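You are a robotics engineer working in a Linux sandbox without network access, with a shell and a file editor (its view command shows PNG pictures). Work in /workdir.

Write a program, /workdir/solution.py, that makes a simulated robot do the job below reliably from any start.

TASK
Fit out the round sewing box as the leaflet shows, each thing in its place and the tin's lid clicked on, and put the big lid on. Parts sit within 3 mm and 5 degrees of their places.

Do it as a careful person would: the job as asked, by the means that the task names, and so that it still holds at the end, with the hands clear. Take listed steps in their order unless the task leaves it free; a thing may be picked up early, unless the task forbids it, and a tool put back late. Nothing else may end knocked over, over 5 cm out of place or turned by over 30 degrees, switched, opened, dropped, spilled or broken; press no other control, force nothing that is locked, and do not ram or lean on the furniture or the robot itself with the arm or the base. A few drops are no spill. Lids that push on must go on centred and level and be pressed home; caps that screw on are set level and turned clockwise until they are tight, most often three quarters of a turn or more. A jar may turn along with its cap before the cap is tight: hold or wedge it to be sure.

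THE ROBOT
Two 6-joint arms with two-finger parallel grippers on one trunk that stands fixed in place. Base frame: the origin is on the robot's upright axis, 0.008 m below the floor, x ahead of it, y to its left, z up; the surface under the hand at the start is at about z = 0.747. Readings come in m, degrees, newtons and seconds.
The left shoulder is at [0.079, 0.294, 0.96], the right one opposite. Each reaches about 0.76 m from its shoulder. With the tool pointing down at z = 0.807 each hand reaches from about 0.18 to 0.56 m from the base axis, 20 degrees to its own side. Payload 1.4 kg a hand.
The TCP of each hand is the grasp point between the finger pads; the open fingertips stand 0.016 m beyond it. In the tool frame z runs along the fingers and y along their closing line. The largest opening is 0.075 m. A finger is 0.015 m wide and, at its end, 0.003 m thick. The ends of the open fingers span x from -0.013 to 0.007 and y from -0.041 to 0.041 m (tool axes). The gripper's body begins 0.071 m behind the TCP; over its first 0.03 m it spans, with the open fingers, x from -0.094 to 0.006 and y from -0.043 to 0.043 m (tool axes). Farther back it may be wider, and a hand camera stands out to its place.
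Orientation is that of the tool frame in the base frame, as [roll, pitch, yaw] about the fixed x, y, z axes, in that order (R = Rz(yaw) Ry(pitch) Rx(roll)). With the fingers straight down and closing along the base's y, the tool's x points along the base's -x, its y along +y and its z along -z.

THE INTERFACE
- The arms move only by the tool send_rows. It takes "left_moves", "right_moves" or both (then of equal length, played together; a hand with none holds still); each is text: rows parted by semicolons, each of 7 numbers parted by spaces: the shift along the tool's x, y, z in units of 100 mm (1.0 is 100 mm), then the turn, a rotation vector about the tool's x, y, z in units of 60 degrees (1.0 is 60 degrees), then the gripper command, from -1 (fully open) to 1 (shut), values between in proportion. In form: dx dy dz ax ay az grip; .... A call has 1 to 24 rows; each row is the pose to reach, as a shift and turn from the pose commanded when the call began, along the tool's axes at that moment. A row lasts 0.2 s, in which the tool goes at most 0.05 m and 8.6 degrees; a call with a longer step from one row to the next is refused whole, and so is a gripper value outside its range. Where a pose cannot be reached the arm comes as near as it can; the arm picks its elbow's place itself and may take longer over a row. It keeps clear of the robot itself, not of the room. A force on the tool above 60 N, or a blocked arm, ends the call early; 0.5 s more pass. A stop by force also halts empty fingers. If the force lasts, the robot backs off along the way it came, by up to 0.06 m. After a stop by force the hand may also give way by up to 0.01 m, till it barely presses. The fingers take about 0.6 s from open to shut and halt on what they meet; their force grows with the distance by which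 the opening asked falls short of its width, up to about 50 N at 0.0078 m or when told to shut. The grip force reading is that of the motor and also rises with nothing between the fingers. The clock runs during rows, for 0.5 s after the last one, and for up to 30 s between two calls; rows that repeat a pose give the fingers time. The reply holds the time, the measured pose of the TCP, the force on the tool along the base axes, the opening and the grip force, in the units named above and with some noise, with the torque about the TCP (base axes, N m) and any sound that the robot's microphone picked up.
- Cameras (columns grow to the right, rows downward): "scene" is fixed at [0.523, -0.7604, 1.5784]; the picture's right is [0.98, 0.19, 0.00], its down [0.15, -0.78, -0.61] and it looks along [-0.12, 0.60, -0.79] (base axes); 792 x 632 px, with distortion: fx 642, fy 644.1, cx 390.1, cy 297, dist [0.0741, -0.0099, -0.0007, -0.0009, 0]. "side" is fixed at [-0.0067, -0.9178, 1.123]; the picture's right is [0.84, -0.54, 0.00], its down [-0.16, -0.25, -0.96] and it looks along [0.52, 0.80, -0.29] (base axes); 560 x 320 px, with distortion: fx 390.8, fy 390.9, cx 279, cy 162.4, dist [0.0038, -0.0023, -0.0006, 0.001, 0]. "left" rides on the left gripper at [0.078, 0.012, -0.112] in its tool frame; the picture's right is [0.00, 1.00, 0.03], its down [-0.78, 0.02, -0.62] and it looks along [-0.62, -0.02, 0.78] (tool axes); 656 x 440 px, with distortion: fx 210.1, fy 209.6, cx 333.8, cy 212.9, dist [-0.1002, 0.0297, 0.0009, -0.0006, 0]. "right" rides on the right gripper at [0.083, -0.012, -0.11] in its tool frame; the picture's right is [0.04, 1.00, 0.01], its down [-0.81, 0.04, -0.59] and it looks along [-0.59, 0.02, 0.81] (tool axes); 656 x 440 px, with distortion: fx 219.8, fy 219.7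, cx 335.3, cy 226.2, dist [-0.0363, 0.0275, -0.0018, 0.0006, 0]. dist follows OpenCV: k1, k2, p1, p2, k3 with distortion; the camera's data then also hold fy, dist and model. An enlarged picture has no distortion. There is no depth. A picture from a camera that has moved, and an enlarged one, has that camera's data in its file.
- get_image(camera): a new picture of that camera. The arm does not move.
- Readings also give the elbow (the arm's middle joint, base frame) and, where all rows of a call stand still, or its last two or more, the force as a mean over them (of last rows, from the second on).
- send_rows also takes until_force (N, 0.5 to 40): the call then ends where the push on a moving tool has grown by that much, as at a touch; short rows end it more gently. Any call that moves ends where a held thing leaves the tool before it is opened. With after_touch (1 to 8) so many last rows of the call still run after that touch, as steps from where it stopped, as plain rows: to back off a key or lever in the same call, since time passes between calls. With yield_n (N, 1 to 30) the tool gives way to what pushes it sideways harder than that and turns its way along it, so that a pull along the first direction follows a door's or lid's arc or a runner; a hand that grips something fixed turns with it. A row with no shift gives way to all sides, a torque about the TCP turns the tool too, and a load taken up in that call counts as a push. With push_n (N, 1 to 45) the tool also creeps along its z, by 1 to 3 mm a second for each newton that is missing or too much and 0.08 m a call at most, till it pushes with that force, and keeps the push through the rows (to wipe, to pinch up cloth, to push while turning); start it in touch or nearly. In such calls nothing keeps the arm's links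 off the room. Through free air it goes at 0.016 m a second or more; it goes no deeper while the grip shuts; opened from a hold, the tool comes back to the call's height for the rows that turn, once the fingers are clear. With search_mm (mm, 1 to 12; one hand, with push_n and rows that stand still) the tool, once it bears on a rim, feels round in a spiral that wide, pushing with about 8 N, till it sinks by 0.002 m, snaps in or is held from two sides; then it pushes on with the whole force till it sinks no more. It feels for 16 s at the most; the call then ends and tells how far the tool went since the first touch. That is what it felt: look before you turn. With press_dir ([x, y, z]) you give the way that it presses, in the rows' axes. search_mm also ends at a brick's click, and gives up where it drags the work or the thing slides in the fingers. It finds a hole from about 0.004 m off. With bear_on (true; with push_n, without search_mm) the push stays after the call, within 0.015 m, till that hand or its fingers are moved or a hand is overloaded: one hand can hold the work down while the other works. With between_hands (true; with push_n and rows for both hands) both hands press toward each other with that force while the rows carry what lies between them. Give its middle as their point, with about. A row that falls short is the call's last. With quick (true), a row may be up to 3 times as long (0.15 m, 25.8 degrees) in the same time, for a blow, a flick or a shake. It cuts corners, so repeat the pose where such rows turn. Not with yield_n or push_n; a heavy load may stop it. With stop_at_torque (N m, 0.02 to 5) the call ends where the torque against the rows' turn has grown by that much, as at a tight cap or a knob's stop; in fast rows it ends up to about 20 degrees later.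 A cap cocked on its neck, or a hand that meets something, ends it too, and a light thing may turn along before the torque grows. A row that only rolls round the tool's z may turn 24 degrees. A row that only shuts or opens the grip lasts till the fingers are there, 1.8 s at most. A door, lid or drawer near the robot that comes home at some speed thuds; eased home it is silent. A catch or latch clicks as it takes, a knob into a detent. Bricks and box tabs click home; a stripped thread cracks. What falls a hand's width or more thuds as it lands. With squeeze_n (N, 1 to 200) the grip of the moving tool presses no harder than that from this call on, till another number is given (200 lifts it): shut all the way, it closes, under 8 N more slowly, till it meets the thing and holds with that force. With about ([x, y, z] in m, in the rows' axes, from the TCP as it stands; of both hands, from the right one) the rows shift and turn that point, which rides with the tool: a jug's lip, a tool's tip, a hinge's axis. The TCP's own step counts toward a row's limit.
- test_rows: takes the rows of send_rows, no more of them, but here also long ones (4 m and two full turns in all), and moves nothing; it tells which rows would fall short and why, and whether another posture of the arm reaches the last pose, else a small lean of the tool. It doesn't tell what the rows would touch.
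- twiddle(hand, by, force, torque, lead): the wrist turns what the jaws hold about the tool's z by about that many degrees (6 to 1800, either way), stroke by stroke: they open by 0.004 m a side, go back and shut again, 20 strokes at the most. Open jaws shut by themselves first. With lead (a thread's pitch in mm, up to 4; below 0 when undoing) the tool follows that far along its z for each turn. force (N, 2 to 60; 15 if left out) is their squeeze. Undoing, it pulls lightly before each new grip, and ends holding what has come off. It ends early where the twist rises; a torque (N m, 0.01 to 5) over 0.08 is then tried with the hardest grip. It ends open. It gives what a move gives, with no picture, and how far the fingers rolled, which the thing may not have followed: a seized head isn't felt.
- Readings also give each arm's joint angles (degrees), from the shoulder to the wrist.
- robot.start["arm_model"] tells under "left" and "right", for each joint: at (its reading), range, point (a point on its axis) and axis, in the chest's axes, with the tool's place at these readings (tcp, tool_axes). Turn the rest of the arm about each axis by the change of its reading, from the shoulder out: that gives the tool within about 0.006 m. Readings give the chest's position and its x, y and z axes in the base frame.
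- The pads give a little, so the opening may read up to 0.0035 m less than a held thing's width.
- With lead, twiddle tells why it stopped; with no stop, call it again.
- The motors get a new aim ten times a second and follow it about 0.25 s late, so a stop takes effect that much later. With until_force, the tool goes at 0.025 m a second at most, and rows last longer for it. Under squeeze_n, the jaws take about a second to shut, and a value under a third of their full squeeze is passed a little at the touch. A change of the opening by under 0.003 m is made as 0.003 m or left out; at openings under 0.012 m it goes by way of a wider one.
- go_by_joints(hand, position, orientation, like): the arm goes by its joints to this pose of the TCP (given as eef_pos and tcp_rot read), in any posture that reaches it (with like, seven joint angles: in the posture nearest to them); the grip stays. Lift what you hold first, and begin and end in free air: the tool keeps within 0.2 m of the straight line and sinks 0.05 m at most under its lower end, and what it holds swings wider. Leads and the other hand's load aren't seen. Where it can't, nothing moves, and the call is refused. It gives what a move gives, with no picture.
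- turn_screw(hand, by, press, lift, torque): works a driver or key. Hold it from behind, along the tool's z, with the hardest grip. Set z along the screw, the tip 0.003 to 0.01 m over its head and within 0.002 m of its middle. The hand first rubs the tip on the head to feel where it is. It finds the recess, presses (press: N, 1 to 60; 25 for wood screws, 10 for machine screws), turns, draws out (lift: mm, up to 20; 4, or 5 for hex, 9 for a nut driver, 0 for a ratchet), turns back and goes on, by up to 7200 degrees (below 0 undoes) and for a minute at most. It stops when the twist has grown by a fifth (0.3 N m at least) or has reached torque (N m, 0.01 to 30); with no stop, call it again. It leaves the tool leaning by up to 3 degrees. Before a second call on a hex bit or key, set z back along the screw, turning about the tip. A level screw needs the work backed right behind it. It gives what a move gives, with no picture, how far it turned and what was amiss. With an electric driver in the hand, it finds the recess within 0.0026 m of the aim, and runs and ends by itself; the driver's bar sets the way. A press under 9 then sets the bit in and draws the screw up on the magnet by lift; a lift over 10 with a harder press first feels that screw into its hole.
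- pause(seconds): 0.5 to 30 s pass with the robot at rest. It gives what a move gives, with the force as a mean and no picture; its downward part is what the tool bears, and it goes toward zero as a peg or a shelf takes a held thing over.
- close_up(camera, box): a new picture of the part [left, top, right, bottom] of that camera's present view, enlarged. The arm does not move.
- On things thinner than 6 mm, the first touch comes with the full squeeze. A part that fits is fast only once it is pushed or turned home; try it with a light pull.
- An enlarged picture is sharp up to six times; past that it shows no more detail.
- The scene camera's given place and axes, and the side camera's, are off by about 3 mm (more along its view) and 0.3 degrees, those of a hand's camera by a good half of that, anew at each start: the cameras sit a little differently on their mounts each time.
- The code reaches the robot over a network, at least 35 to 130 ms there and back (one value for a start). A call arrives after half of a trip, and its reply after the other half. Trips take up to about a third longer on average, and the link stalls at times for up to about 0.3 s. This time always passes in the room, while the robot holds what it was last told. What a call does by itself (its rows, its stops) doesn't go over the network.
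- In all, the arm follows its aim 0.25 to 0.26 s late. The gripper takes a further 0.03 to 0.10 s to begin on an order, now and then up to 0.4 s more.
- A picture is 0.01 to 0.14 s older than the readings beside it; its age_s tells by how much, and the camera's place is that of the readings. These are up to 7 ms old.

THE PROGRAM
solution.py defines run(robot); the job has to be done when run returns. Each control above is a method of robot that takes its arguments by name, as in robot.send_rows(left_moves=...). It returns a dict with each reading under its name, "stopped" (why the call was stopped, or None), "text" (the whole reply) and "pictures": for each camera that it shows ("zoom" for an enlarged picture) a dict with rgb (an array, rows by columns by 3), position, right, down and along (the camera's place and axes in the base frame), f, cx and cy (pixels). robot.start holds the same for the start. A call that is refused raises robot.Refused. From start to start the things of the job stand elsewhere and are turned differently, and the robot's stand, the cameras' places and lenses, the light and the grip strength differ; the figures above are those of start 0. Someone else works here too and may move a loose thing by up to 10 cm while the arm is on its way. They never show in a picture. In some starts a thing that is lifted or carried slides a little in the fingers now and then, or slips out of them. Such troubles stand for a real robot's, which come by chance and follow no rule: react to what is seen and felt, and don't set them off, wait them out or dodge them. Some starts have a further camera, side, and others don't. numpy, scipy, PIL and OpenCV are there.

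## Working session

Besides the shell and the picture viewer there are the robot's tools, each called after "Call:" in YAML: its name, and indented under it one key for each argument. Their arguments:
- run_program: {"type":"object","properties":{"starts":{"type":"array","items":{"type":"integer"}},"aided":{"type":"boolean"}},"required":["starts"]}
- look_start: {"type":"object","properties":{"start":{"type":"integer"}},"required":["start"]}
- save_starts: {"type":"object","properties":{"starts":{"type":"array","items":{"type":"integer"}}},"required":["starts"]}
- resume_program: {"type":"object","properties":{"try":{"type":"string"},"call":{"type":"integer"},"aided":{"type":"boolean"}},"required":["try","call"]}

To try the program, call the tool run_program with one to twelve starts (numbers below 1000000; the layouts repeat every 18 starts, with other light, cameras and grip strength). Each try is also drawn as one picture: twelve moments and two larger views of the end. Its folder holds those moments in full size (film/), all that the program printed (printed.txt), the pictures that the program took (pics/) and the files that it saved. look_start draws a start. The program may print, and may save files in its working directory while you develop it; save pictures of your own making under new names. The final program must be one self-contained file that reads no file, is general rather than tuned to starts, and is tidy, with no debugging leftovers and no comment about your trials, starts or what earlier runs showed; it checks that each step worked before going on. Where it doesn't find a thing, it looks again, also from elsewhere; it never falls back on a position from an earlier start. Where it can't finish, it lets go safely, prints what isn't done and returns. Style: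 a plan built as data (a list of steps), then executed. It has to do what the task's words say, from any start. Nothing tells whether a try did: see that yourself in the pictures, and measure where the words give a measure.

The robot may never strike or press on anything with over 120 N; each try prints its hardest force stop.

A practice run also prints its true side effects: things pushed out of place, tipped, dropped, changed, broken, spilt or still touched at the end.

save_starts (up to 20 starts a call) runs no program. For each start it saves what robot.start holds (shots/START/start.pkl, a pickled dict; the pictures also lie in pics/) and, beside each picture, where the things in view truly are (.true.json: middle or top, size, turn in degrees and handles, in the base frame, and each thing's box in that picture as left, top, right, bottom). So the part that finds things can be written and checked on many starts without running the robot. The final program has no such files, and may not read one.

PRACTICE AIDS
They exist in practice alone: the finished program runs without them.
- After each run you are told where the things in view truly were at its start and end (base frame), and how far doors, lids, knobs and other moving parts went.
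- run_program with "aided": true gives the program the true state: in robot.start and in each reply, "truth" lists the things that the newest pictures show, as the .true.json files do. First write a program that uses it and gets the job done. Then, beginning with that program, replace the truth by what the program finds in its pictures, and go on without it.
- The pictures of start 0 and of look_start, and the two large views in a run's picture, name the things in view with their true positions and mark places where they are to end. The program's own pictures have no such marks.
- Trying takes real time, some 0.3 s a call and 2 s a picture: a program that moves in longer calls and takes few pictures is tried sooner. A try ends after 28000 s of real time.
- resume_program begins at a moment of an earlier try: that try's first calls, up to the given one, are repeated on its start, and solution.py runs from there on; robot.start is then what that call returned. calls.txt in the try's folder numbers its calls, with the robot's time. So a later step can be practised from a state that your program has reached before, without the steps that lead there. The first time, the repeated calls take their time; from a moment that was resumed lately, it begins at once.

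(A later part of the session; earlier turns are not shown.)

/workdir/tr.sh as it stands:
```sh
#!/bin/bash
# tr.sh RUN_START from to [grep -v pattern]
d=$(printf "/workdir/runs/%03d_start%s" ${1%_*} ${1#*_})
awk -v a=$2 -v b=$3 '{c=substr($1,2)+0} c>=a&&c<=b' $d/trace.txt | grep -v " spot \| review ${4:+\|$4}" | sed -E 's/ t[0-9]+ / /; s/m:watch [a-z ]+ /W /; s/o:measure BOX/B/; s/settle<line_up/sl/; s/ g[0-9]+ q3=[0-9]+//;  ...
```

```bash
cd /workdir; cat src/i_job.py
```

```text
# ---------------------------------------------------------------- handling

def ends_of(thing):
    """The points of a thing's foot that have to meet their places."""
    return np.outer([0] if thing.kind.round else [-1, 1], [thing.shape.radius, 0, 0])


def miss_of(thing, target):
    """How far a thing's foot is off the target sideways, and how high over it."""
    ends = apply(thing.frame, ends_of(thing))
    places = apply(target, ends_of(thing))
    misses = min(ends - places, ends - places[::-1], key=lambda apart: norm(apart).sum())
    return norm(misses[:, :2]).max(), misses[:, 2].max()


def is_seated(thing, seat):
    if thing.frame is None:
        return False
    aside, over = miss_of(thing, seat)
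    return aside < 3 * MM and over < 4 * MM and tilt_of(thing.frame) < (1.5 if thing.shape is BIG_LID else 5) * DEG


def aloft(bench, tool):
    """The tool's frame, raised so that the empty fingers pass over everything."""
    return shifted(tool, UP * max(bench.level + CARRY + 0.02 - tool[2, 3], 0.0))


def pick(bench, thing, move):
    hand = move.hand

    def over(height):
        tool = thing.frame @ move.grasp
        return shifted(tool, height * unit(UP - tool[2, 1] * tool[:3, 1]))

    bench.employ(hand)
    hand.opening = opening = opening_for(thing, PICK_GAP, over(0))
    clear = round_about(thing, 0.025)[:, 2].max() - over(0)[2, 3]
    hand.travel(aloft(bench, over(clear + 0.01)))
    bench.review(hand, thing)
    hand.settle(over(clear), 2 * MM)
    bench.sight(hand, thing, thing.leeway(3, 1.5))
    hand.settle(over(clear - 4 * MM), 1.5 * MM)
    hand.settle(over(4 * MM), 2 * MM)
    bench.sight(hand, thing, thing.leeway(2, 1))
    hand.settle(over(0), 1.1 * MM)
    hand.shut(thing.kind.squeeze)
    if not hand.holds(thing):
        hand.open(opening)
        thing.lose(looked=True)
        raise Setback(f"the fingers didn't get hold of the {thing.name}")
    bench.sight(hand, thing, leeway(1.2, spin=0 if thing.kind.round else 1.5), 0)
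    hand.load, hand.hold = thing, inverse(hand.frame) @ thing.frame
    thing.fitted, thing.last_seen = False, None


def lift(bench, hand):
    """Lift the load clear of everything, and out from under the robot's own platform if need be."""
    thing, outward = hand.load, 0.0
    while Body(TRUNK, np.eye(4)).distance(round_about(thing, 0.0) + [outward, 0, 0.06]).min() < 0.015:
        outward += 0.005
    if outward:
        hand.glide(shifted(hand.frame, UP * 0.01), 0.008)
        hand.glide(shifted(hand.frame, [outward, 0, 0]), 0.012)
    hand.glide(carried(bench, hand, thing.frame), 0.015)


def carried(bench, hand, frame):
    """The tool's frame that holds the load over that frame, high enough to pass over everything."""
    thing = hand.load
    height = bench.level + CARRY + 0.01 * thing.kind.large - Body(thing.shape, frame).lowest
    return shifted(frame, UP * height) @ inverse(hand.hold)


def carry(bench, move):
    hand, thing = move.hand, move.hand.load
    lift(bench, hand)
    hand.travel(carried(bench, hand, move.target))
    if thing.kind.large and bench.in_box(thing):
        bench.other(hand).look_on(bench.box.frame[:3, 3])
        bench.orient(bench.other(hand), round_about(bench.box, 0.01))
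    bench.watch(hand)
    if not move.gate:
        bench.review(hand, thing)
    grasp = inverse(hand.hold)
    slide = twist_between(move.grasp, grasp)
    if norm(slide[:3]) > 3 * MM or norm(slide[3:]) > 4 * DEG:
        opening = opening_for(thing, RELEASE_GAP, hand.frame)
        if best_stance(bench, hand, thing, move.target, grasp, opening, move.cost + 8, SPINS[:1])[1] is None:
            raise Setback(f"the {thing.name} has slid too far in the fingers")
    if miss_of(thing, move.target)[0] > 6 * MM:
        hand.settle(carried(bench, hand, move.target), 3 * MM)
        bench.watch(hand)


def hand_over(bench, move, base, seat):
    """Hold out the load and let the other hand take it; that hand's move toward the seat."""
    giver, thing = move.hand, move.hand.load
    lift(bench, giver)
    giver.travel(move.target @ inverse(giver.hold))
    bench.watch(giver)
    onward = next_move(bench, thing, base, seat)
    pick(bench, thing, onward)
    giver.load = None
    giver.open(opening_for(thing, PICK_GAP, giver.frame))
    giver.glide(giver.frame @ pose([0, 0, -0.05]), 0.012)
    giver.park()
    return onward


def line_up(bench, move, nudge):
    """Bring the load close over its target, as the cameras measure it."""
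    hand, thing = move.hand, move.hand.load
    within, shift = (1 if move.gate else 2.5) * MM, nudge + UP * (move.gate + 5) * MM
    for _ in range(4):
        hand.settle(shifted(move.target, shift) @ inverse(hand.hold), 0.9 * within, apply(hand.hold, ends_of(thing)))
        bench.watch(hand)
        aside, over = miss_of(thing, shifted(move.target, shift))
        if aside < within and abs(over) < 2 * within:
            return


def lower(bench, move, nudge):
    """Lower the load to its target till it is there or something holds it up; whether it is there."""
    hand, thing, clicks = move.hand, move.hand.load, move.hand.clicks
    for number, height in enumerate([*np.arange(move.gate - 1, 0, -5), -3]):
        aim = shifted(move.target, nudge + UP * height * MM)
        hand.glide(aim @ inverse(hand.hold), 3 * MM)
        if thing.kind.large and number in (1, 3) and height > 0:
            bench.watch(hand)
        if miss_of(thing, aim)[1] > 6.5 * MM:
            break
        hand.steer(aim @ inverse(hand.hold), 0.25, level=True)
    bench.watch(hand)
    thing.clicked = hand.clicks > clicks
    return thing.clicked or miss_of(thing, move.target)[1] < (max(3.5, move.gate / 4) if move.gate else 8) * MM


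def let_go(bench, hand):
    thing, hand.load = hand.load, None
    if thing:
        hand.open(opening_for(thing, RELEASE_GAP, hand.frame))
    hand.glide(shifted(hand.frame, UP * 0.03), 0.008)
    hand.glide(aloft(bench, hand.frame))


def put_down(bench, move):
    thing = move.hand.load
    carry(bench, move)
    for attempt in range(6):
        nudge = heading(2.4 * attempt) * 0.6 * MM * np.sqrt(max(attempt - 1, 0))
        line_up(bench, move, nudge)
        if lower(bench, move, nudge):
            break
    else:
        raise Setback(f"the {thing.name} doesn't go down")
    rest = shifted(move.base.frame @ move.rest, (thing.frame - move.target)[:3, 3] * [1, 1, 0])
    let_go(bench, move.hand)
    thing.frame = rest
    bench.inspect(move.hand, thing)


def free_hand(bench, hand):
    """Set down what the hand holds on a free spot, and rise clear of the work."""
    for _ in range(3):
        try:
            if hand.load:
                bench.employ(hand)
                hand.load.frame = hand.frame @ hand.hold
                spots = free_spots(bench, hand.load, [hand], 10)
                move = best_release(bench, hand, hand.load, inverse(hand.hold), spots)
                if move.hand:
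                    put_down(bench, move)
            elif not hand.post:
                let_go(bench, hand)
            return
        except Setback as setback:
            print(f"Freeing the {hand.side} hand: {setback}")


def move_toward(bench, thing, base, seat):
    move = next_move(bench, thing, base, seat)
    pick(bench, thing, move)
    if thing.edgewise_in(move.hand.frame):
        move = hand_over(bench, move, base, seat)
    put_down(bench, move)


def seat_thing(bench, thing, base, seat):
    """Make one move toward the seat; whether the thing sits there now."""
    if not is_seated(thing, base.frame @ seat):
        move_toward(bench, thing, base, seat)
    thing.fitted = is_seated(thing, base.frame @ seat)
    return thing.fitted


def press_home(bench, thing, base, seat):
    """Press on the middle of a seated lid with the fingertips; whether it has clicked."""
    if not seat_thing(bench, thing, base, seat) or thing.clicked:
        return thing.fitted
    options = []
    for hand, tilt in itertools.product(bench.hands, TILTS):
        grasp = pose(UP * thing.shape.height, tool_axes(0, tilt * DEG)) @ pose([-3 * MM, 0, -16.5 * MM])
        cost, spin = best_stance(bench, hand, thing, thing.frame, grasp, 0.016)
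        if spin is not None:
            options.append((cost + (tilt / 30) ** 2 + 0.5 * bool(hand.post), hand, thing.frame @ spin @ grasp))
    if not options:
        raise Impasse(f"neither hand can press on the {thing.name}")
    _, hand, tool = min(options, key=lambda option: option[0])
    bench.employ(hand)
    hand.opening = 0.016
    hand.travel(aloft(bench, tool))
    hand.settle(shifted(tool, UP * 0.012), 2 * MM)
    bench.orient(hand)
    clicks = hand.clicks
    hand.settle(shifted(tool, UP * 2 * MM), 1 * MM)
    for depth in np.arange(5, 90, 5) * MM:
        if hand.clicks > clicks or hand.force[2] > 50:
            break
        hand.glide(shifted(tool, -UP * depth), 3 * MM)
        hand.steer(tool, 0.4, level=True)
    let_go(bench, hand)
    bench.inspect(hand, thing)
    if is_seated(thing, base.frame @ seat):
        thing.clicked = hand.clicks > clicks or thing.frame[2, 3] < bench.ground(thing) + seat[2, 3] + 0.4 * MM
        if not thing.clicked:
            move_toward(bench, thing, base, seat)
    return thing.clicked and is_seated(thing, base.frame @ seat)


# ---------------------------------------------------------------- the plan

@dataclass
class Step:
    title: str
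    action: object
    thing: Thing
    base: Body
    seat: np.ndarray


def make_plan(bench, reel_order):
    def on_floor(at, yaw=0):
        return upright(np.array([*at, FLOOR]) * MM, yaw * DEG)

    box, tin = bench.box, bench.named("tin")[0]
    rows = [("cream divider into its guides", seat_thing, "cream divider", 0, box, on_floor((0, 0), 90)),
            ("teal divider across it", seat_thing, "teal divider", 0, box, on_floor((0, 0))),
            *[(f"{name} onto its peg", seat_thing, name, 0, box, on_floor(at)) for name, at in zip(reel_order, PEGS)],
            *[(f"thimble {k + 1} onto its stub", seat_thing, "thimble", k, box, on_floor(at))
              for k, at in enumerate(STUBS)],
            ("pincushion into its ring", seat_thing, "pincushion", 0, box, on_floor(CUSHION_RING)),
            ("tin into its ring", seat_thing, "tin", 0, box, on_floor(TIN_RING)),
            ("tin's lid onto the tin", seat_thing, "tin lid", 0, tin, pose(UP * 20 * MM)),
            ("tin's lid clicked on", press_home, "tin lid", 0, tin, pose(UP * 20 * MM)),
            ("big lid onto the box", seat_thing, "big lid", 0, box, pose(UP * 40 * MM))]
    return [Step(title, action, bench.named(name)[k], base, seat) for title, action, name, k, base, seat in rows]


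def execute(bench, step):
    for _ in range(12):
        try:
            bench.find_missing()
            if step.action(bench, step.thing, step.base, step.seat):
                return
        except Setback as setback:
            print(f"{step.title}: {setback}")
            for hand in bench.empty_first():
                free_hand(bench, hand)
            if any(hand.load for hand in bench.hands):
                break
    raise Impasse(f"{step.title} didn't succeed")


def withdraw(bench):
    """Leave both hands empty and out of the way."""
    for hand in bench.empty_first():
        free_hand(bench, hand)
        try:
            if hand.load:
                hand.glide(shifted(hand.frame, UP * (bench.ground(hand.load) - hand.load.lowest)), 5 * MM)
                let_go(bench, hand)
            hand.park()
        except Setback as setback:
            print(f"Withdrawing: {setback}")


def run(robot):
    bench, plan = Bench(robot), None
    try:
        bench.survey()
        plan = make_plan(bench, bench.read_leaflet())
        while plan:
            execute(bench, plan[0])
            plan.pop(0)
        print("The box is fitted out and closed.")
    except (Impasse, Setback, robot.Refused) as reason:
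        print(f"Stopped: {reason}")
        print("Not done: " + ("; ".join(step.title for step in plan) if plan else "everything"))
    if bench.board:
        withdraw(bench)
```

```bash
cd /workdir; cat src/f_hand.py
```

```text
# ---------------------------------------------------------------- cameras and hands

WIDEST = 0.075
PINCH = np.array([-3, 0, 9]) * MM
ROW_UNITS = np.repeat([0.1, 60 * DEG], 3)
READINGS = ("eef_pos", "tcp_rot", "joint angles", "gripper_width", "ft_force")


class Setback(Exception):
    """Something went wrong that another attempt may mend."""


class Impasse(Exception):
    """The job can't go on."""


def tool_axes(yaw, tilt):
    """Fingers down, leaning by the tilt toward the heading yaw; the camera is behind them."""
    return turn(UP * yaw) @ turn([0, -tilt, 0]) @ np.diag([-1.0, 1, -1])


def round_about(body, margin):
    """Points that enclose a body, for framing a picture of it."""
    points = apply(body.frame, body.shape.skin[::3])
    return (points[:, None] + margin * np.r_[np.eye(3), -np.eye(3)]).reshape(-1, 3)


class Camera:
    def __init__(self, robot, name):
        self.robot, self.name = robot, name
        self.model = View(robot.start["pictures"][name])
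        self.given, self.correction = self.model.frame, np.eye(4)
        self.cast = colour_cast(self.model)

    def shoot(self, points=None):
        """A picture, enlarged to the part that shows the points if there are any."""
        self.model.frame = self.correction @ self.given
        size = self.model.size
        if points is not None:
            pixels = self.model.project(points).clip(0, size)
            half = size / 2 * max(1 / 6, (np.ptp(pixels, axis=0) / size).max())
            if half[0] < 0.45 * size[0]:
                middle = np.clip((pixels.min(0) + pixels.max(0)) / 2, half, size - half)
                reply = self.robot.close_up(camera=self.name, box=[int(v) for v in (*middle - half, *middle + half)])
                return View(reply["pictures"]["zoom"], self.correction, self.cast)
        return View(self.robot.get_image(camera=self.name)["pictures"][self.name], self.correction, self.cast)


class Hand:
    """One arm. Its frame is where the tool truly is; its reading and command are in the robot's own terms."""

    def __init__(self, robot, side):
        self.robot, self.side = robot, side
        self.chain = Chain(robot.start, side)
        self.error = PoseError(self.chain)
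        self.camera = Camera(robot, side)
        self.fingers, self.opening, self.clicks = np.eye(4), WIDEST, 0
        self.load = self.hold = self.post = None
        self.take_in(robot.start)
        self.command, self.trim = self.reading, np.zeros(6)
        self.mount = inverse(self.reading) @ self.camera.given
        self.boom = camera_shape(self.mount)

    def take_in(self, reply):
        place, turned, angles, self.width, self.force = (reply[f"{self.side}_{name}"] for name in READINGS)
        self.reading = pose(place, Rotation.from_euler("xyz", turned, degrees=True).as_matrix())
        self.angles = np.radians(angles)[JOINTS]
        self.frame = twisted(self.reading, self.error.predict(self.angles)[0])
        self.clicks += any(sound in reply["text"].partition("heard:")[2] for sound in ("snap", "click"))
        if self.load:
            self.load.frame = self.frame @ self.hold

    def learn(self, frame, doubt):
        self.error.learn(self.angles, twist_between(self.reading, frame), doubt)
        self.frame = twisted(self.reading, self.error.predict(self.angles)[0])
        if self.load:
            self.load.frame = self.frame @ self.hold

    def doubt(self):
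        """How far the hand may be from its frame, as twists."""
        return 1.5 * np.linalg.cholesky(self.error.predict(self.angles)[1]).T

    def shoot(self, points=None):
        self.camera.given = self.reading @ self.mount
        self.camera.correction = self.frame @ inverse(self.reading @ self.fingers)
        return self.camera.shoot(points)

    def bodies(self):
        """The gripper, its camera and the arm's links, as they stand in a camera's way."""
        _, rates, (_, shoulder, elbow, wrist, motor, _) = self.chain.forward(self.angles)
        crook = elbow + 0.23 * np.cross(wrist - elbow, rates[3:, 2])
        motor = motor + 0.025 * unit(motor - wrist)
        joints = [shoulder, elbow, crook, wrist, motor, apply(self.frame, [-0.044, 0, -0.13])]
        bodies = [Body(gripper_shape(self.width), self.frame), Body(self.boom, self.frame @ inverse(self.fingers))]
        for start, end in zip(joints, joints[1:]):
            length, along = norm(end - start) + 0.07, unit(end - start)
            frame = pose(start - 0.035 * along, turn(unit(np.cross(UP, along)) * np.arccos(along[2])))
            bodies.append(Body(Shape(0.044, length, [Tube(44, 0, length / MM)]), frame))
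        return bodies

    def points(self, opening):
        """Points all over the gripper and its camera, and the extra room that each is to keep."""
        points = np.vstack([gripper_points(opening), apply(self.mount, CAMERA_CASE)])
        return points, 0.05 * np.maximum(norm(points) - 0.02, 0)

    def holds(self, thing):
        """Whether the fingers stand as far apart as the thing is wide."""
        width = thing.width(self.frame)
        return -min(5 * MM, 0.9 * width) < self.width - width < 3 * MM

    def check_load(self):
        if self.load and not self.holds(self.load):
            thing, self.load = self.load, None
            thing.lose()
            raise Setback(f"the {thing.name} slipped out of the fingers")

    def play(self, commands, **options):
        """Send the commands as rows; the reason why they were stopped, if they were."""
        grip = 1 - 2 * self.opening / WIDEST
        for first in range(0, len(commands), 24):
            part = commands[first:first + 24]
            rows = [[*twist_between(np.eye(4), inverse(self.command) @ frame) / ROW_UNITS, grip] for frame in part]
            text = "; ".join(" ".join(f"{value:.5f}" for value in row) for row in rows)
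            try:
                reply = self.robot.send_rows(**{f"{self.side}_moves": text}, **options)
            except self.robot.Refused as refusal:
                raise Setback(f"the {self.side} arm refused a move: {refusal}") from refusal
            self.take_in(reply)
            self.command = part[-1]
            if reply["stopped"] or "out of reach" in reply["text"]:
                self.command, self.trim = self.reading, np.zeros(6)
                return reply["stopped"] or "out of reach"
        return None

    def follow(self, commands):
        rows = []
        for start, end in zip([self.command] + commands, commands + commands[-1:]):
            way = twist_between(start, end)
            count = int(max(norm(way[:3]) / 0.048, norm(way[3:]) / (8.3 * DEG))) + 1
            rows += [twisted(start, way * (k + 1) / count) for k in range(count)]
        reason = self.play(rows)
        if reason and self.load:
            self.play([self.command] * 4)
        self.check_load()
        if reason:
            raise Setback(f"the {self.side} arm stopped: {reason}")

    def slack(self, frame):
        return self.chain.solve(self.reading_at(frame))[1]

    def reading_at(self, frame):
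        """What the arm will read when the tool truly is at the frame."""
        reading = frame
        for _ in range(2):
            reading = twisted(frame, -self.error.predict(self.chain.solve(reading)[0])[0])
        return reading

    def glide(self, frame, pace=0.02):
        """Go straight to the frame, by at most that many metres a row."""
        way = twist_between(self.command, twisted(self.reading_at(frame), self.trim))
        count = max(norm(way[:3]) / pace, norm(way[3:]) / (6 * DEG))
        self.follow([twisted(self.command, way * part) for part in eased(count)])

    def steer(self, frame, gain=0.5, level=False):
        """Aim off, from now on, by a part of what the tool misses the frame by."""
        miss = twist_between(self.frame, frame) * [1, 1, not level, 1, 1, 1]
        limit = np.diag(leeway(5, 10, 2, 2))
        self.trim = np.clip(self.trim + gain * miss, -limit, limit)

    def settle(self, frame, within, points=(PINCH,)):
        """Glide to the frame and mend the aim till those points of the tool are over their places."""
        for _ in range(4):
            self.glide(frame)
            miss = norm((apply(self.frame, points) - apply(frame, points)) * [1, 1, 0.4]).max()
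            if miss < within:
                return
            self.steer(frame)
        if miss > within + 4 * MM:
            raise Setback(f"the {self.side} hand doesn't come to its aim")

    def travel(self, frame):
        """Swing round the arm's base to the frame, never lower than the lower end."""
        ends = [self.command, self.reading_at(frame)]
        places = np.array([end[:3, 3] - self.chain.base for end in ends])
        bearings = np.arctan2(places[:, 1], places[:, 0])
        yaws = bearings + wrap(np.array([np.arctan2(-end[0, 1], end[1, 1]) for end in ends]) - bearings)
        polar = np.c_[bearings, norm(places[:, :2]), places[:, 2], yaws]
        change = polar[1] - polar[0]
        lean = turn_of(turn(-UP * change[3]) @ ends[1][:3, :3] @ ends[0][:3, :3].T)
        length = norm(change[:3] * [polar[:, 1].max(), 1, 1])
        commands = []
        for part in eased(max(length / 0.04, np.hypot(change[3], norm(lean)) / (7.5 * DEG))):
            bearing, reach, z, _ = polar[0] + part * change
            commands.append(pose(self.chain.base + reach * heading(bearing) + UP * z,
                                 turn(UP * part * change[3]) @ turn(part * lean) @ ends[0][:3, :3]))
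        self.post, self.trim = None, np.zeros(6)
        self.follow([self.chain.drawn_in(command) for command in commands])
        lag = twist_between(self.command, self.reading)
        if norm(lag[:3]) > 8 * MM or norm(lag[3:]) > 3 * DEG:
            goal, self.command = self.command, self.reading
            self.follow([goal])

    def open(self, opening):
        self.opening = min(opening, WIDEST)
        self.play([self.command] * 3)

    def shut(self, squeeze):
        self.opening = 0.0
        self.play([self.command] * 6, squeeze_n=squeeze)

    def park(self):
        """Swing out to the side, where the arm hides nothing and leaves the other one room."""
        if self.post != "parked":
            bearing = 85 * DEG * np.sign(self.chain.base[1])
            self.travel(pose(self.chain.base + 0.32 * heading(bearing) + UP * 0.04, tool_axes(bearing, 0)))
            self.post = "parked"

    def look_on(self, point):
        """Stand off to the side, with the point in the camera's sight."""
        outward = np.sign(self.chain.base[1])
        for bearing in outward * np.arange(0, 90, 5) * DEG:
            place = (self.chain.base + 0.33 * heading(bearing)) * [1, 1, 0] + UP * (point[2] + 0.19)
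            way = (point - place)[:2]
            if norm(way) > 0.32:
                break
        yaw = bearing + np.clip(np.arctan2(way[1], way[0]) + outward * 20 * DEG - bearing, -80 * DEG, 80 * DEG)
        self.travel(pose(place, tool_axes(yaw, 40 * DEG)))
        self.post = "looking on"


def eased(count):
    """Parts of a way, starting and ending gently, in steps of at most 1 / count."""
    speeds = [1.0]
    while sum(speeds) < count * max(speeds):
        length = len(speeds) + 1
        speeds = [min(k + 1, length - k, 3) for k in range(length)]
    return np.cumsum(speeds) / sum(speeds)
```

```bash
cd /workdir; wc -l runs/024_start1001/trace.txt; W=170 ./tr.sh 024_start1001 200 270 | tail -90
```

```text
456 runs/024_start1001/trace.txtawk: fatal: cannot open file `/workdir/runs/020_startstart1001/trace.txt' for reading: No such file or directory
```

```bash
cd /workdir; ls runs/023_start1001; wc -l runs/023_start1001/calls.txt; sed -n 590,700p runs/023_start1001/calls.txt | cut -c1-170; cat runs/023_start1001/printed.txt
```

```text
calls.txt
film
film.png
pics
printed.txt
solution.py
1166 runs/023_start1001/calls.txt
590 584.8 s send_rows
591 584.8 s get_image
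592 585.9 s send_rows
593 586.9 s send_rows
594 588.4 s send_rows
595 589.6 s send_rows
596 590.7 s send_rows
597 591.9 s send_rows
598 593.0 s send_rows
599 594.2 s send_rows
600 595.4 s send_rows
601 596.5 s send_rows
602 597.7 s send_rows
603 598.8 s send_rows
604 601.8 s send_rows
605 602.9 s send_rows
606 603.0 s close_up
607 603.1 s close_up
608 603.1 s get_image
609 605.1 s send_rows
610 605.2 s close_up
611 605.2 s get_image
612 605.4 s close_up
613 606.7 s send_rows
614 606.8 s close_up
615 607.9 s send_rows
616 608.8 s send_rows
617 609.8 s send_rows
618 609.8 s close_up
619 610.9 s send_rows
620 611.8 s send_rows
621 612.8 s send_rows
622 613.7 s send_rows
623 616.1 s send_rows
624 616.1 s close_up
625 618.2 s send_rows
626 619.3 s send_rows
627 619.4 s close_up
628 619.5 s close_up
629 619.5 s get_image
630 621.3 s send_rows
631 622.2 s send_rows
632 622.3 s close_up
633 622.4 s close_up
634 622.5 s get_image
635 623.8 s send_rows
636 625.0 s send_rows
637 626.1 s send_rows
638 626.1 s close_up
639 626.2 s close_up
640 626.3 s get_image
641 628.5 s send_rows
642 630.7 s send_rows
643 631.8 s send_rows
644 631.9 s close_up
645 632.0 s close_up
646 632.0 s get_image
647 634.3 s send_rows
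648 635.4 s send_rows
649 635.5 s get_image
650 636.6 s send_rows
651 637.5 s send_rows
652 639.1 s send_rows
653 640.3 s send_rows
654 641.4 s send_rows
655 642.6 s send_rows
656 643.7 s send_rows
657 644.9 s send_rows
658 646.0 s send_rows
659 647.2 s send_rows
660 648.4 s send_rows
661 649.5 s send_rows
662 652.5 s send_rows
663 653.7 s send_rows
664 653.8 s close_up
665 653.9 s close_up
666 653.9 s get_image
667 656.1 s send_rows
668 656.2 s close_up
669 656.2 s get_image
670 656.5 s close_up
671 657.8 s send_rows
672 657.8 s close_up
673 658.9 s send_rows
674 659.8 s send_rows
675 660.8 s send_rows
676 661.8 s send_rows
677 661.8 s close_up
678 662.9 s send_rows
679 665.2 s send_rows
680 665.3 s close_up
681 667.4 s send_rows
682 668.5 s send_rows
683 668.5 s close_up
684 668.6 s close_up
685 668.8 s get_image
686 670.6 s send_rows
687 671.6 s send_rows
688 671.6 s close_up
689 671.7 s close_up
690 671.8 s get_image
691 673.2 s send_rows
692 674.3 s send_rows
693 675.5 s send_rows
694 675.5 s close_up
695 675.6 s close_up
696 675.7 s get_image
697 678.1 s send_rows
698 680.3 s send_rows
699 681.5 s send_rows
700 681.5 s close_up
tin's lid clicked on: the right arm stopped: stopped in row 3 (right hand): the force on the tool passed its limit at 63 N (the readings are from after the stop); the commanded pose is now the measured one
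tin's lid clicked on: the right arm stopped: stopped in row 3 (right hand): the force on the tool passed its limit at 63 N (the readings are from after the stop); the commanded pose is now the measured one
tin's lid clicked on: the right arm stopped: stopped in row 3 (right hand): the force on the tool passed its limit at 62 N (the readings are from after the stop); the commanded pose is now the measured one
Stopped: tin's lid clicked on didn't succeed
Not done: tin's lid clicked on; big lid onto the box
```

```bash
cd /workdir; cat tr.sh; cat ev.sh; tail -75 runs/024_start1001/trace.txt | cut -c1-200; cat dev/hook.py
```

```text
#!/bin/bash
# tr.sh RUN_START from to [grep -v pattern]
d=$(printf "/workdir/runs/%03d_start%s" ${1%_*} ${1#*_})
awk -v a=$2 -v b=$3 '{c=substr($1,2)+0} c>=a&&c<=b' $d/trace.txt | grep -v " spot \| review ${4:+\|$4}" | sed -E 's/ t[0-9]+ / /; s/m:watch [a-z ]+ /W /; s/o:measure BOX/B/; s/settle<line_up/sl/; s/ g[0-9]+ q3=[0-9]+//; s/lower<[a-z_]+/lo/; s/ (M|lag|load|tilt|corr) / /g; s/ lean/ /' | cut -c1-${W:-130}
#!/bin/bash
# ev.sh RUN_START : compact events
d=$(printf "/workdir/runs/%03d_start%s" ${1%_*} ${1#*_}); echo "== $1"
grep -E "PRINT|TEXT|SPOT|PLAN" $d/trace.txt | grep -v "heard: \|fitted out\|slipped out\|PRINT OK" | sed -E 's/ yaw[-0-9.]*//g; s/ t[0-9]+ / /; s/ lean\[-?0.0 -?0.0\]//g; s/([0-9])\.[0-9]([] ])/\1\2/g; s/PRINT //; s/ lean/ /g; s/[a-z0-9 '"'"']+ (onto|into|across) [a-z ]+: / !/' | awk '{k=$2 $3 $NF} !(k==p && $NF=="None"){print} {p=k}' | awk -v a=${2:-0} -v b=${3:-9999} '{c=substr($1,2)+0} c>=a&&c<=b' | cut -c1-${W:-110}
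c212 t208 F287 o:inspect BOX 0.83/570 corr [0.5 0.6 -0.7 0.1 0.0 0.1]
c212 t208 F288 m:inspect tin 0.88/201 [-41.3 -42.5 6.3] lean[-0.0 -0.1] yaw-40.0 d[-0.1 0.4 0.3] TRUE[-41 -43 6] tilt 0
c212 t208 PLAN tin lid left cost 0.7 tilt 14 from [139.6 122.7 -0.3] lean[0.0 0.0] yaw-4.9 to [-41.3 -42.6 26.3] lean[-0.0 -0.1] yaw-40.0 8
c213 t212 M l travel<pick lag [0.9 1.9 1.3] F [-4 2 -2] w59.8 g0 q3=60 tip [139.8 125.1 85.3] 
c215 t212 F289 o:review BOX 0.88/299 corr [1.0 1.4 0.3 -0.1 -0.1 0.1]
c216 t212 F290 review pincushion 0.00/0 [97.8 270.2 -0.6] lean[0.0 0.0] yaw-4.9 d[0.0 0.0 0.0] TRUE[97 270 0] tilt 0
c216 t212 F291 review pincushion 0.88/73 [97.6 270.6 -0.1] lean[0.0 0.0] yaw-4.9 d[-0.3 0.4 0.5] TRUE[97 270 0] tilt 0
c216 t212 F292 review tin lid 0.87/136 [139.4 123.0 0.0] lean[0.0 0.0] yaw-4.9 d[-0.1 0.3 0.3] TRUE[139 123 0] tilt 0
c216 t212 F293 review red reel 0.00/0 [43.0 144.9 -0.6] lean[0.0 0.0] yaw-4.9 d[0.0 0.0 0.0] TRUE[43 146 0] tilt 0
c216 t212 F294 review red reel 0.95/102 [42.9 145.3 -0.5] lean[0.0 0.0] yaw-4.9 d[-0.1 0.4 0.1] TRUE[43 146 0] tilt 0
c216 t212 F295 review orange reel 0.00/0 [73.3 223.2 -0.1] lean[0.0 0.0] yaw-4.9 d[0.0 0.0 0.0] TRUE[73 224 0] tilt 0
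c216 t212 F296 review orange reel 0.94/81 [73.1 223.4 -0.2] lean[0.0 0.0] yaw-4.9 d[-0.2 0.2 -0.0] TRUE[73 224 0] tilt 0
c216 t212 F297 review yellow reel 0.00/0 [38.2 299.0 -0.2] lean[0.0 0.0] yaw-4.9 d[0.0 0.0 0.0] TRUE[39 299 0] tilt 0
c216 t212 F298 review yellow reel 0.00/0 [38.2 299.0 -0.2] lean[0.0 0.0] yaw-4.9 d[0.0 0.0 0.0] TRUE[39 299 0] tilt 0
c216 t212 F299 review yellow reel 0.95/120 [38.1 299.2 -0.4] lean[0.0 0.0] yaw-4.9 d[-0.1 0.2 -0.2] TRUE[39 299 0] tilt 0
c216 t212 F300 review purple reel 0.00/0 [-0.5 283.6 -0.1] lean[0.0 0.0] yaw-4.9 d[0.0 0.0 0.0] TRUE[0 283 0] tilt 0
c216 t212 F301 review purple reel 0.00/0 [-0.5 283.6 -0.1] lean[0.0 0.0] yaw-4.9 d[0.0 0.0 0.0] TRUE[0 283 0] tilt 0
c216 t212 F302 review purple reel 0.95/119 [-0.5 283.7 -0.3] lean[0.0 0.0] yaw-4.9 d[-0.0 0.1 -0.1] TRUE[0 283 0] tilt 0
c216 t212 F303 review thimble 0.00/0 [1.8 161.6 -0.3] lean[0.0 0.0] yaw-4.9 d[0.0 0.0 0.0] TRUE[2 161 0] tilt 0
c216 t212 F304 review thimble 0.00/0 [1.8 161.6 -0.3] lean[0.0 0.0] yaw-4.9 d[0.0 0.0 0.0] TRUE[2 161 0] tilt 0
c216 t212 F305 review thimble 0.84/59 [1.6 161.0 -0.3] lean[0.0 0.0] yaw-4.9 d[-0.1 -0.5 0.0] TRUE[2 161 0] tilt 0
c217 t214 M l settle<pick lag [0.3 1.2 2.1] F [-2 -0 2] w59.8 g0 q3=67 tip [138.9 124.7 22.3] 
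c218 t214 F306 sight tin lid 0.85/129 [139.0 122.6 -0.4] lean[0.0 0.0] yaw-4.9 d[-0.4 -0.4 -0.4] TRUE[139 123 0] tilt 0
c219 t216 M l settle<pick lag [0.6 1.2 1.5] F [-5 2 1] w59.8 g0 q3=68 tip [138.8 124.3 17.2] 
c220 t217 M l settle<pick lag [0.9 0.9 2.2] F [-1 1 1] w59.8 g0 q3=68 tip [138.7 123.3 17.2] 
c221 t218 M l settle<pick lag [0.3 1.1 3.0] F [-1 0 1] w59.8 g0 q3=68 tip [138.1 123.6 9.5] 
c222 t218 F307 sight tin lid 0.88/126 [138.6 122.3 -0.3] lean[0.0 0.0] yaw-4.9 d[-0.4 -0.3 0.1] TRUE[139 123 0] tilt 0
c223 t219 M l settle<pick lag [0.7 1.5 2.2] F [0 0 1] w59.8 g0 q3=68 tip [138.2 123.6 4.9] 
c224 t220 M l settle<pick lag [-0.3 1.7 1.7] F [1 -0 1] w59.8 g0 q3=69 tip [136.9 123.5 3.6] 
c225 t222 M l shut<pick lag [0.7 0.7 1.2] F [4 -1 3] w48.6 g22 q3=69 tip [137.9 122.5 3.2] {'squeeze_n': 25}
c226 t222 F308 sight tin lid 0.91/113 [139.4 121.9 -0.1] lean[0.0 0.0] yaw-4.9 d[0.8 -0.3 0.1] TRUE[140 122 0] tilt 0
c227 t224 M l lift<carry lag [-0.5 0.6 -4.0] F [1 0 -2] w48.6 g22 q3=61 load [138.2 121.6 74.5] lean[0.1 -0.0] yaw-5.0 
c228 t227 M l travel<carry lag [-0.2 -0.8 -0.0] F [-1 1 -1] w48.6 g22 q3=70 load [-41.6 -43.3 80.0] lean[-0.2 -0.1] yaw-39.8 
c229 t227 F309 follow_box BOX 0.88/335 corr [-0.0 0.0 0.0 0.0 0.0 -0.0]
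c231 t227 F310 o:watch BOX 0.82/495 corr [0.2 -0.3 0.3 0.1 -0.0 0.0]
c231 t227 F311 m:lengthwise tin lid 0.93/113 [-41.5 -43.5 80.3] lean[-0.2 -0.2] yaw-39.8 d[-0.0 -0.1 0.1] TRUE[-42 -44 80] tilt 0
c232 t229 M l settle<line_up lag [-1.4 0.2 2.2] F [-0 -1 0] w48.6 g22 q3=75 load [-42.6 -42.2 41.4] lean[-0.2 -0.3] yaw-39.8 
c233 t230 M l settle<line_up lag [-2.4 0.4 1.6] F [-1 2 0] w48.6 g22 q3=75 load [-42.9 -42.0 39.8] lean[-0.1 -0.4] yaw-39.8 
c234 t231 M l settle<line_up lag [-1.9 0.1 1.6] F [-1 2 1] w48.6 g22 q3=75 load [-41.8 -42.8 39.6] lean[0.1 0.1] yaw-40.1 
c235 t231 F312 follow_box BOX 0.88/324 corr [-0.0 0.1 0.0 0.0 0.0 -0.0]
c237 t231 F313 o:watch BOX 0.81/453 corr [-0.8 -0.7 0.5 0.0 -0.0 -0.1]
c237 t231 F314 m:lengthwise tin lid 0.94/112 [-42.2 -43.5 40.2] lean[0.1 0.0] yaw-40.2 d[0.3 -0.1 0.0] TRUE[-42 -44 40] tilt 0
c238 t232 M l settle<line_up lag [-1.2 0.1 2.2] F [-2 3 1] w48.6 g22 q3=75 load [-41.0 -42.8 40.3] lean[0.0 -0.0] yaw-40.2 
c239 t232 F315 follow_box BOX 0.88/322 corr [-0.0 0.1 0.0 0.0 0.0 -0.0]
c241 t232 F316 o:watch BOX 0.83/444 corr [-0.1 -0.2 -0.1 0.0 -0.1 -0.0]
c241 t232 F317 m:lengthwise tin lid 0.95/113 [-41.2 -42.7 40.2] lean[0.1 0.0] yaw-40.2 d[-0.2 0.2 -0.0] TRUE[-41 -43 40] tilt 0
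c242 t234 M l lower<put_down lag [-0.4 -0.1 1.8] F [-2 0 1] w48.6 g22 q3=76 load [-40.4 -43.1 33.8] lean[0.1 0.0] yaw-40.2 
c243 t235 M l lower<put_down lag [-1.1 0.2 1.9] F [-1 -1 1] w48.6 g22 q3=76 load [-41.3 -42.7 28.9] lean[0.3 0.1] yaw-40.2 
c244 t236 M l lower<put_down lag [-1.1 -0.2 4.1] F [-2 1 5] w48.6 g22 q3=76 load [-41.5 -43.2 26.1] lean[0.3 0.1] yaw-40.2 
c245 t236 F318 follow_box BOX 0.87/311 corr [-0.0 0.2 0.0 0.0 0.0 -0.0]
c247 t236 F319 o:watch BOX 0.82/393 corr [0.3 0.1 0.7 -0.1 -0.1 -0.0]
c247 t236 F320 m:lengthwise tin lid 0.93/112 [-40.9 -43.1 26.8] lean[0.1 0.0] yaw-40.2 d[0.2 0.0 0.1] TRUE[-41 -43 27] tilt 0
c248 t238 M l open<let_go lag [-1.1 -0.4 5.0] F [0 0 1] w54.4 g0 q3=76 tip [-42.1 -42.0 30.8] 
c249 t240 M l let_go<put_down lag [-0.1 -0.3 -2.7] F [-0 0 -2] w54.4 g0 q3=73 tip [-41.1 -42.4 56.8] 
c250 t242 M l let_go<put_down lag [-1.5 -1.0 -2.1] F [-1 0 -1] w54.4 g0 q3=70 tip [-41.4 -43.3 80.6] 
c251 t242 F321 follow_box BOX 0.88/334 corr [-0.0 0.1 0.0 0.0 0.0 -0.0]
c253 t242 F322 o:inspect BOX 0.80/526 corr [-0.2 0.4 -0.9 0.1 -0.0 -0.1]
c253 t242 F323 m:inspect tin lid 0.91/275 [-41.3 -43.0 27.3] lean[0.0 -0.1] yaw-40.0 d[-0.4 0.1 1.0] TRUE[-41 -43 27] tilt 0
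c254 t244 M l travel<press_home lag [-0.8 -1.4 0.1] F [3 -3 1] w34.3 g0 q3=53 tip [-40.7 -47.0 83.7] 
c255 t245 M l settle<press_home lag [0.3 -2.0 1.8] F [0 -0 0] w18.4 g0 q3=58 tip [-39.7 -47.6 52.8] 
c256 t246 M l settle<press_home lag [-1.1 -1.4 -0.8] F [3 -2 0] w15.6 g0 q3=59 tip [-41.1 -45.8 49.2] 
c257 t246 F324 o:press_home BOX 0.84/423 corr [0.4 0.5 -0.9 0.0 -0.1 -0.0]
c258 t247 M l settle<press_home lag [-0.1 -0.2 1.8] F [0 -1 0] w15.6 g0 q3=60 tip [-40.0 -44.8 41.9] 
c259 t249 M l press_home<execute lag [-0.1 -0.5 3.6] F [-1 -0 5] w15.6 g0 q3=61 tip [-40.0 -45.0 36.6] 
c260 t250 TEXT ['heard: snap'] {}
c260 t250 M l press_home<execute lag [-0.3 0.3 6.3] F [2 -2 12] w15.6 g0 q3=61 tip [-40.0 -44.5 34.3] 
c261 t252 M l let_go<press_home lag [-0.3 -0.6 -2.0] F [0 0 -2] w15.6 g0 q3=58 tip [-40.2 -44.7 61.3] 
c262 t253 M l let_go<press_home lag [0.1 -0.8 -2.0] F [-0 -1 -1] w15.6 g0 q3=54 tip [-40.0 -45.0 80.7] 
c263 t253 F325 follow_box BOX 0.88/327 corr [-0.0 0.1 0.0 0.0 0.0 -0.0]
c265 t253 F326 o:inspect BOX 0.81/553 corr [-0.8 0.1 -0.6 0.2 -0.1 -0.1]
c265 t253 F327 m:inspect tin lid 0.87/220 [-41.3 -42.6 26.0] lean[0.1 -0.0] yaw-40.0 d[-0.0 0.4 -1.3] TRUE[-41 -43 26] tilt 0
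c265 t253 PRINT The box is fitted out and closed.
c266 t255 M l let_go<free_hand lag [0.6 -1.2 1.2] F [-2 4 -1] w15.6 g0 q3=48 tip [-40.0 -45.6 110.5] 
c267 t256 M l let_go<free_hand lag [0.4 -1.1 1.7] F [-4 5 -2] w15.6 g0 q3=47 tip [-39.5 -46.4 111.3] 
c269 t264 M l travel<park lag [-1.2 -0.6 -1.0] F [-0 4 2] w15.6 g0 q3=85 tip [-244.2 669.2 186.9] 


# ======== development hook (not part of the final program)
import pickle,sys,time,traceback
_LOG=[];_FITS=[];_ST={'pic':0,'truth':[],'t':0,'call':0}
def _say(*a): _LOG.append('c%d t%.0f '%(_ST['call'],_ST['t'])+' '.join(str(x) for x in a))
def _r(v,n=1): return '['+' '.join('%.*f'%(n,x) for x in np.ravel(v))+']'
_SHN={id(v):k for k,v in list(globals().items()) if isinstance(v,Shape)}
def _tag(name):
    f=globals()[name]
    def g(w): s=f(w);s.tag=(name,w);return s
    globals()[name]=g
_tag('gripper_shape');_tag('finger_edges');_tag('camera_shape')
def _sn(s): return _SHN.get(id(s)) or getattr(s,'tag',('link',s.height))
def _rel(F,B=None):
    b=_ST['bench'].box
    if B is None and b is None: return _r(F[:3,3],3)
    L=inverse(b.frame if B is None else B)@F
    return _r(L[:3,3]/MM)+' lean'+_r(L[:2,2]/DEG)+' yaw%.1f'%(yaw_of(L)/DEG)
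_TN={'big lid':'sewing box lid','tin':'button tin','tin lid':'button tin lid'}
def _true(name,F):
    T=_ST['truth'];b=[t for t in T if t['name'].startswith('round')]
    if b: _ST['tb']=upright([*b[0]['centre'][:2],b[0]['foot_top_z'][0]],yaw_of(_ST['bench'].box.frame) if _ST['bench'].box else 0)
    c=[t for t in T if t['name']==_TN.get(name,name.replace(' reel',' cotton reel'))]
    if not c or 'tb' not in _ST: return ''
    t=min(c,key=lambda t:norm(F[:3,3]-t['centre']))
    return 'TRUE'+_r(apply(inverse(_ST['tb']),[*t['centre'][:2],t['foot_top_z'][0]])/MM,0)+' tilt %s'%t['tilt']
_View_init=View.__init__
def _vi(self,picture,*a,**k):
    _View_init(self,picture,*a,**k);self.meta={q:v for q,v in picture.items() if q!='rgb'}
View.__init__=_vi
_fit=fit
def fit(views,body,others,twists,pivot=None,searching=True):
    f=_fit(views,body,others,twists,pivot,searching);fr=sys._getframe(1);who=fr.f_code.co_name
    if who=='<genexpr>': who='find_'
    if who in('refit','orient','perch'): who={'r':'m'}.get(who[0],who[0])+':'+fr.f_back.f_code.co_name
    who={'candidates':'spot','p:candidates':'spot P','confirm':'review','p:confirm':'review P'}.get(who,who)
    name=getattr(body,'name',None) or str(_sn(body.shape))
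    if not who.startswith('find_'):
        if body.shape is BOX: txt='corr '+_r(twist_between(pose(pivot if pivot is not None else (0,0,0)),body.frame@inverse(f.frame)@pose(pivot if pivot is not None else (0,0,0)))/np.repeat([MM,DEG],3))
        else: txt=_rel(f.frame)+' d'+_r((f.frame[:3,3]-body.frame[:3,3])/MM)+' '+_true(name,f.frame)
        _say('F%d'%len(_FITS),who,name,'%.2f/%d'%(f.score,f.seen),txt)
        _FITS.append(dict(who=who,name=name,views=[(v.meta,v.frame.copy(),v.cast) for v in views],shape=_sn(body.shape),guess=body.frame,frame=f.frame,score=f.score,
            others=[(_sn(o.shape),o.frame.astype('f')) for o in others],twists=twists,pivot=pivot,searching=searching))
    return f
class _Spy:
    def __init__(s,r): s.r=r;s.start=r.start;s.Refused=r.Refused
    def __getattr__(s,n):
        def call(**k):
            r=getattr(s.r,n)(**k);_ST['call']+=1;_ST['t']=r.get('time',_ST['t'])
            if r.get('truth'): _ST['truth']=r['truth']
            for p in r.get('pictures',{}).values():
                _ST['pic']+=1;p['id']=_ST['pic'];p['cam']=k.get('camera');_PICS[p['id']]=cv2.imencode('.jpg',p['rgb'],[1,94,cv2.IMWRITE_JPEG_SAMPLING_FACTOR,cv2.IMWRITE_JPEG_SAMPLING_FACTOR_444])[1]
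            if n=='send_rows':
                _ST['reply']=r;x=[l for l in r['text'].split('\n') if not l.startswith(('time','left_','right_','chest','left joints','right joints'))]
                if x: _say('TEXT',x,{q:v for q,v in r.items() if 'sound' in q})
            return r
        return call
_PICS={}
_play=Hand.play
def _pl(self,commands,**o):
    r=_play(self,commands,**o);R=_ST['reply'];f=sys._getframe(1);n=[]
    while len(n)<2:
        if f.f_code.co_name not in('follow','glide'): n.append(f.f_code.co_name)
        f=f.f_back
    _say('M',self.side[0],'<'.join(n),'lag',_r(twist_between(commands[-1],self.reading)[:3]/MM),'F',_r(R[self.side+'_ft_force'],0),'w%.1f'%(self.width/MM),'g%.0f'%R[self.side+'_grip_force'],'q3=%.0f'%(self.angles[2]/DEG),
         'load '+_rel(self.load.frame) if self.load else 'tip '+_rel(self.frame@pose([0,0,.0165])).split(' lean')[0],o or '')
    return r
Hand.play=_pl
_next=next_move
def next_move(b,t,s,*a,**k):
    m=_next(b,t,s,*a,**k);_say('PLAN',t.name,m.hand.side,'cost %.1f'%m.cost,'tilt %.0f'%np.degrees(np.arccos(min(1,-m.grasp[2,2]))),'from',_rel(t.frame),'to',_rel(m.target),m.gate);return m
_spot=Bench.spot
def _sp(self,views,thing,wary):
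    t=time.process_time();_spot(self,views,thing,wary)
    if thing.last_seen is not None or thing.frame is None: _say('SPOT',thing.name,len(views),'%.1fs'%(time.process_time()-t),None if thing.frame is None else _rel(thing.frame)+' '+_true(thing.name,thing.frame))
Bench.spot=_sp
_Bi=Bench.__init__
def _bi(self,r): _ST['bench']=self;_Bi(self,r)
Bench.__init__=_bi
_print=print
def print(*a): _say('PRINT',*a);_print(*a)
_mp=make_plan
def make_plan(b,order):
    _say('ORDER',order,[(t.name,_rel(t.frame).split(' lean')[0]) for t in b.things if t.frame is not None]);return _EDIT(_mp(b,order))
_run=run
def run(robot):
    t0=time.time()
    try: _run(_Spy(robot))
    except Exception: print(traceback.format_exc()[-900:])
    _print('calls %d pics %d sim %.0f real %.0f cpu %.0f'%(_ST['call'],_ST['pic'],_ST['t'],time.time()-t0,time.process_time()))
    open('trace.txt','w').write('\n'.join(_LOG)+'\n');pickle.dump(_FITS,open('fits.pkl','wb'))
    ids=sorted(_PICS)
    for i in range(0,len(ids),60): pickle.dump({j:_PICS[j] for j in ids[i:i+60]},open('jpg%02d.pkl'%(i//60),'wb'))
```

```bash
cd /workdir; ls runs/023_start1001/pics | sed -n '/^5[5-9]/p;/^6[0-4]/p' | tr '\n' ' '; ls runs/023_start1001/film
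```

```text
551_zoom.json 551_zoom.png 552_zoom.json 552_zoom.png 553_left.json 553_left.png 557_zoom.json 557_zoom.png 558_zoom.json 558_zoom.png 559_left.json 559_left.png 561_zoom.json 561_zoom.png 562_left.json 562_left.png 563_zoom.json 563_zoom.png 565_zoom.json 565_zoom.png 568_zoom.json 568_zoom.png 572_zoom.json 572_zoom.png 575_zoom.json 575_zoom.png 576_zoom.json 576_zoom.png 577_left.json 577_left.png 579_zoom.json 579_zoom.png 580_zoom.json 580_zoom.png 581_left.json 581_left.png 585_zoom.json 585_zoom.png 586_zoom.json 586_zoom.png 587_left.json 587_left.png 591_zoom.json 591_zoom.png 592_zoom.json 592_zoom.png 593_left.json 593_left.png 595_zoom.json 595_zoom.png 596_left.json 596_left.png 597_zoom.json 597_zoom.png 599_zoom.json 599_zoom.png 602_zoom.json 602_zoom.png 606_zoom.json 606_zoom.png 609_zoom.json 609_zoom.png 610_zoom.json 610_zoom.png 611_left.json 611_left.png 615_zoom.json 615_zoom.png 616_zoom.json 616_zoom.png 617_left.json 617_left.png 621_zoom.json 621_zoom.png 622_zoom.json 622_zoom.png 623_left.json 623_left.png 627_zoom.json 627_zoom.png 628_zoom.json 628_zoom.png 629_left.json 629_left.png 632_left.json 632_left.png 648_zoom.json 648_zoom.png 649_zoom.json 649_zoom.png 00_0s.png
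01_57s.png
02_94s.png
03_138s.png
04_192s.png
05_273s.png
06_379s.png
07_533s.png
08_731s.png
09_854s.png
10_998s.png
11_1135s.png
```

```bash
cd /workdir; ls runs/023_start1001/pics | grep png | wc -l; ls runs/023_start1001/pics | tail -3; awk '{n+=($4!="send_rows")} $1>=545&&$1<=612{printf "%s:%s:%d ", $1,$4,n}' runs/023_start1001/calls.txt; cat dev/util.py | head -40
```

```text
521
998_zoom.png
999_zoom.json
999_zoom.png
545:close_up:281 546:close_up:282 547:get_image:283 548:send_rows:283 549:send_rows:283 550:send_rows:283 551:close_up:284 552:close_up:285 553:get_image:286 554:send_rows:286 555:close_up:287 556:get_image:288 557:close_up:289 558:send_rows:289 559:close_up:290 560:send_rows:290 561:send_rows:290 562:close_up:291 563:send_rows:291 564:send_rows:291 565:close_up:292 566:send_rows:292 567:send_rows:292 568:close_up:293 569:close_up:294 570:get_image:295 571:send_rows:295 572:send_rows:295 573:send_rows:295 574:close_up:296 575:close_up:297 576:get_image:298 577:send_rows:298 578:send_rows:298 579:send_rows:298 580:close_up:299 581:close_up:300 582:get_image:301 583:send_rows:301 584:send_rows:301 585:send_rows:301 586:close_up:302 587:close_up:303 588:get_image:304 589:send_rows:304 590:send_rows:304 591:get_image:305 592:send_rows:305 593:send_rows:305 594:send_rows:305 595:send_rows:305 596:send_rows:305 597:send_rows:305 598:send_rows:305 599:send_rows:305 600:send_rows:305 601:send_rows:305 602:send_rows:305 603:send_rows:305 604:send_rows:305 605:send_rows:305 606:close_up:306 607:close_up:307 608:get_image:308 609:send_rows:308 610:close_up:309 611:get_image:310 612:close_up:311 import pickle,cv2,numpy as np,glob
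def load(d):
    D=pickle.load(open(d+'/log.pkl','rb'))
    for e in D['log']:
        e['pic']['rgb']=cv2.imdecode(e['pic'].pop('png'),1)
    return D
def sheet(ims,name,cols=3,w=660,labels=None):
    out=[]
    h=int(w*0.72)
    for i,im in enumerate(ims):
        s=min(w/im.shape[1],h/im.shape[0])
        a=cv2.resize(im,None,fx=s,fy=s,interpolation=cv2.INTER_AREA if s<1 else cv2.INTER_CUBIC)[:h,:w]
        c=np.zeros((h,w,3),np.uint8);c[:a.shape[0],:a.shape[1]]=a
        if labels: cv2.putText(c,str(labels[i]),(4,14),0,0.5,(255,255,0),1)
        out.append(c)
    while len(out)%cols: out.append(np.zeros_like(out[0]))
    cv2.imwrite('/workdir/v/'+name+'.png',np.vstack([np.hstack(out[i:i+cols]) for i in range(0,len(out),cols)])[:,:,::-1])
def lib(*parts):
    import types,sys
    m=types.ModuleType('lib');sys.modules['lib']=m
    fs=sorted(glob.glob('/workdir/src/*.py'))
    src=''.join(open(f).read() for f in fs if not parts or f.split('/')[-1][0] in parts)
    open('/tmp/lib_all.py','w').write(src)
    exec(compile(src,'/tmp/lib_all.py','exec'),m.__dict__)
    return m
def draw(view,rows,im=None,col=(0,255,0),s=1):
    im=cv2.resize(view.rgb,None,fx=s,fy=s,interpolation=cv2.INTER_CUBIC) if im is None else im
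    for p in view.project(rows[:,:3]):
        if abs(p).max()<5000: cv2.circle(im,tuple(np.rint(((p+.5)*s-.5)*16).astype(int).tolist()),14,col,-1,cv2.LINE_AA,4)
    return im
RUNS=sorted(glob.glob('/workdir/runs/00[45]_start*'))
def truth(D,name):
    return [t for t in D['truth'] if t['name']==name]
TN={'big lid':'sewing box lid','tin':'button tin','tin lid':'button tin lid','box':'round sewing box'}
def tname(n): return TN.get(n,n if 'cotton' in n else n.replace(' reel',' cotton reel'))
def truth(D,name): return [t for t in D['truth'] if t['name']==tname(name)]
```

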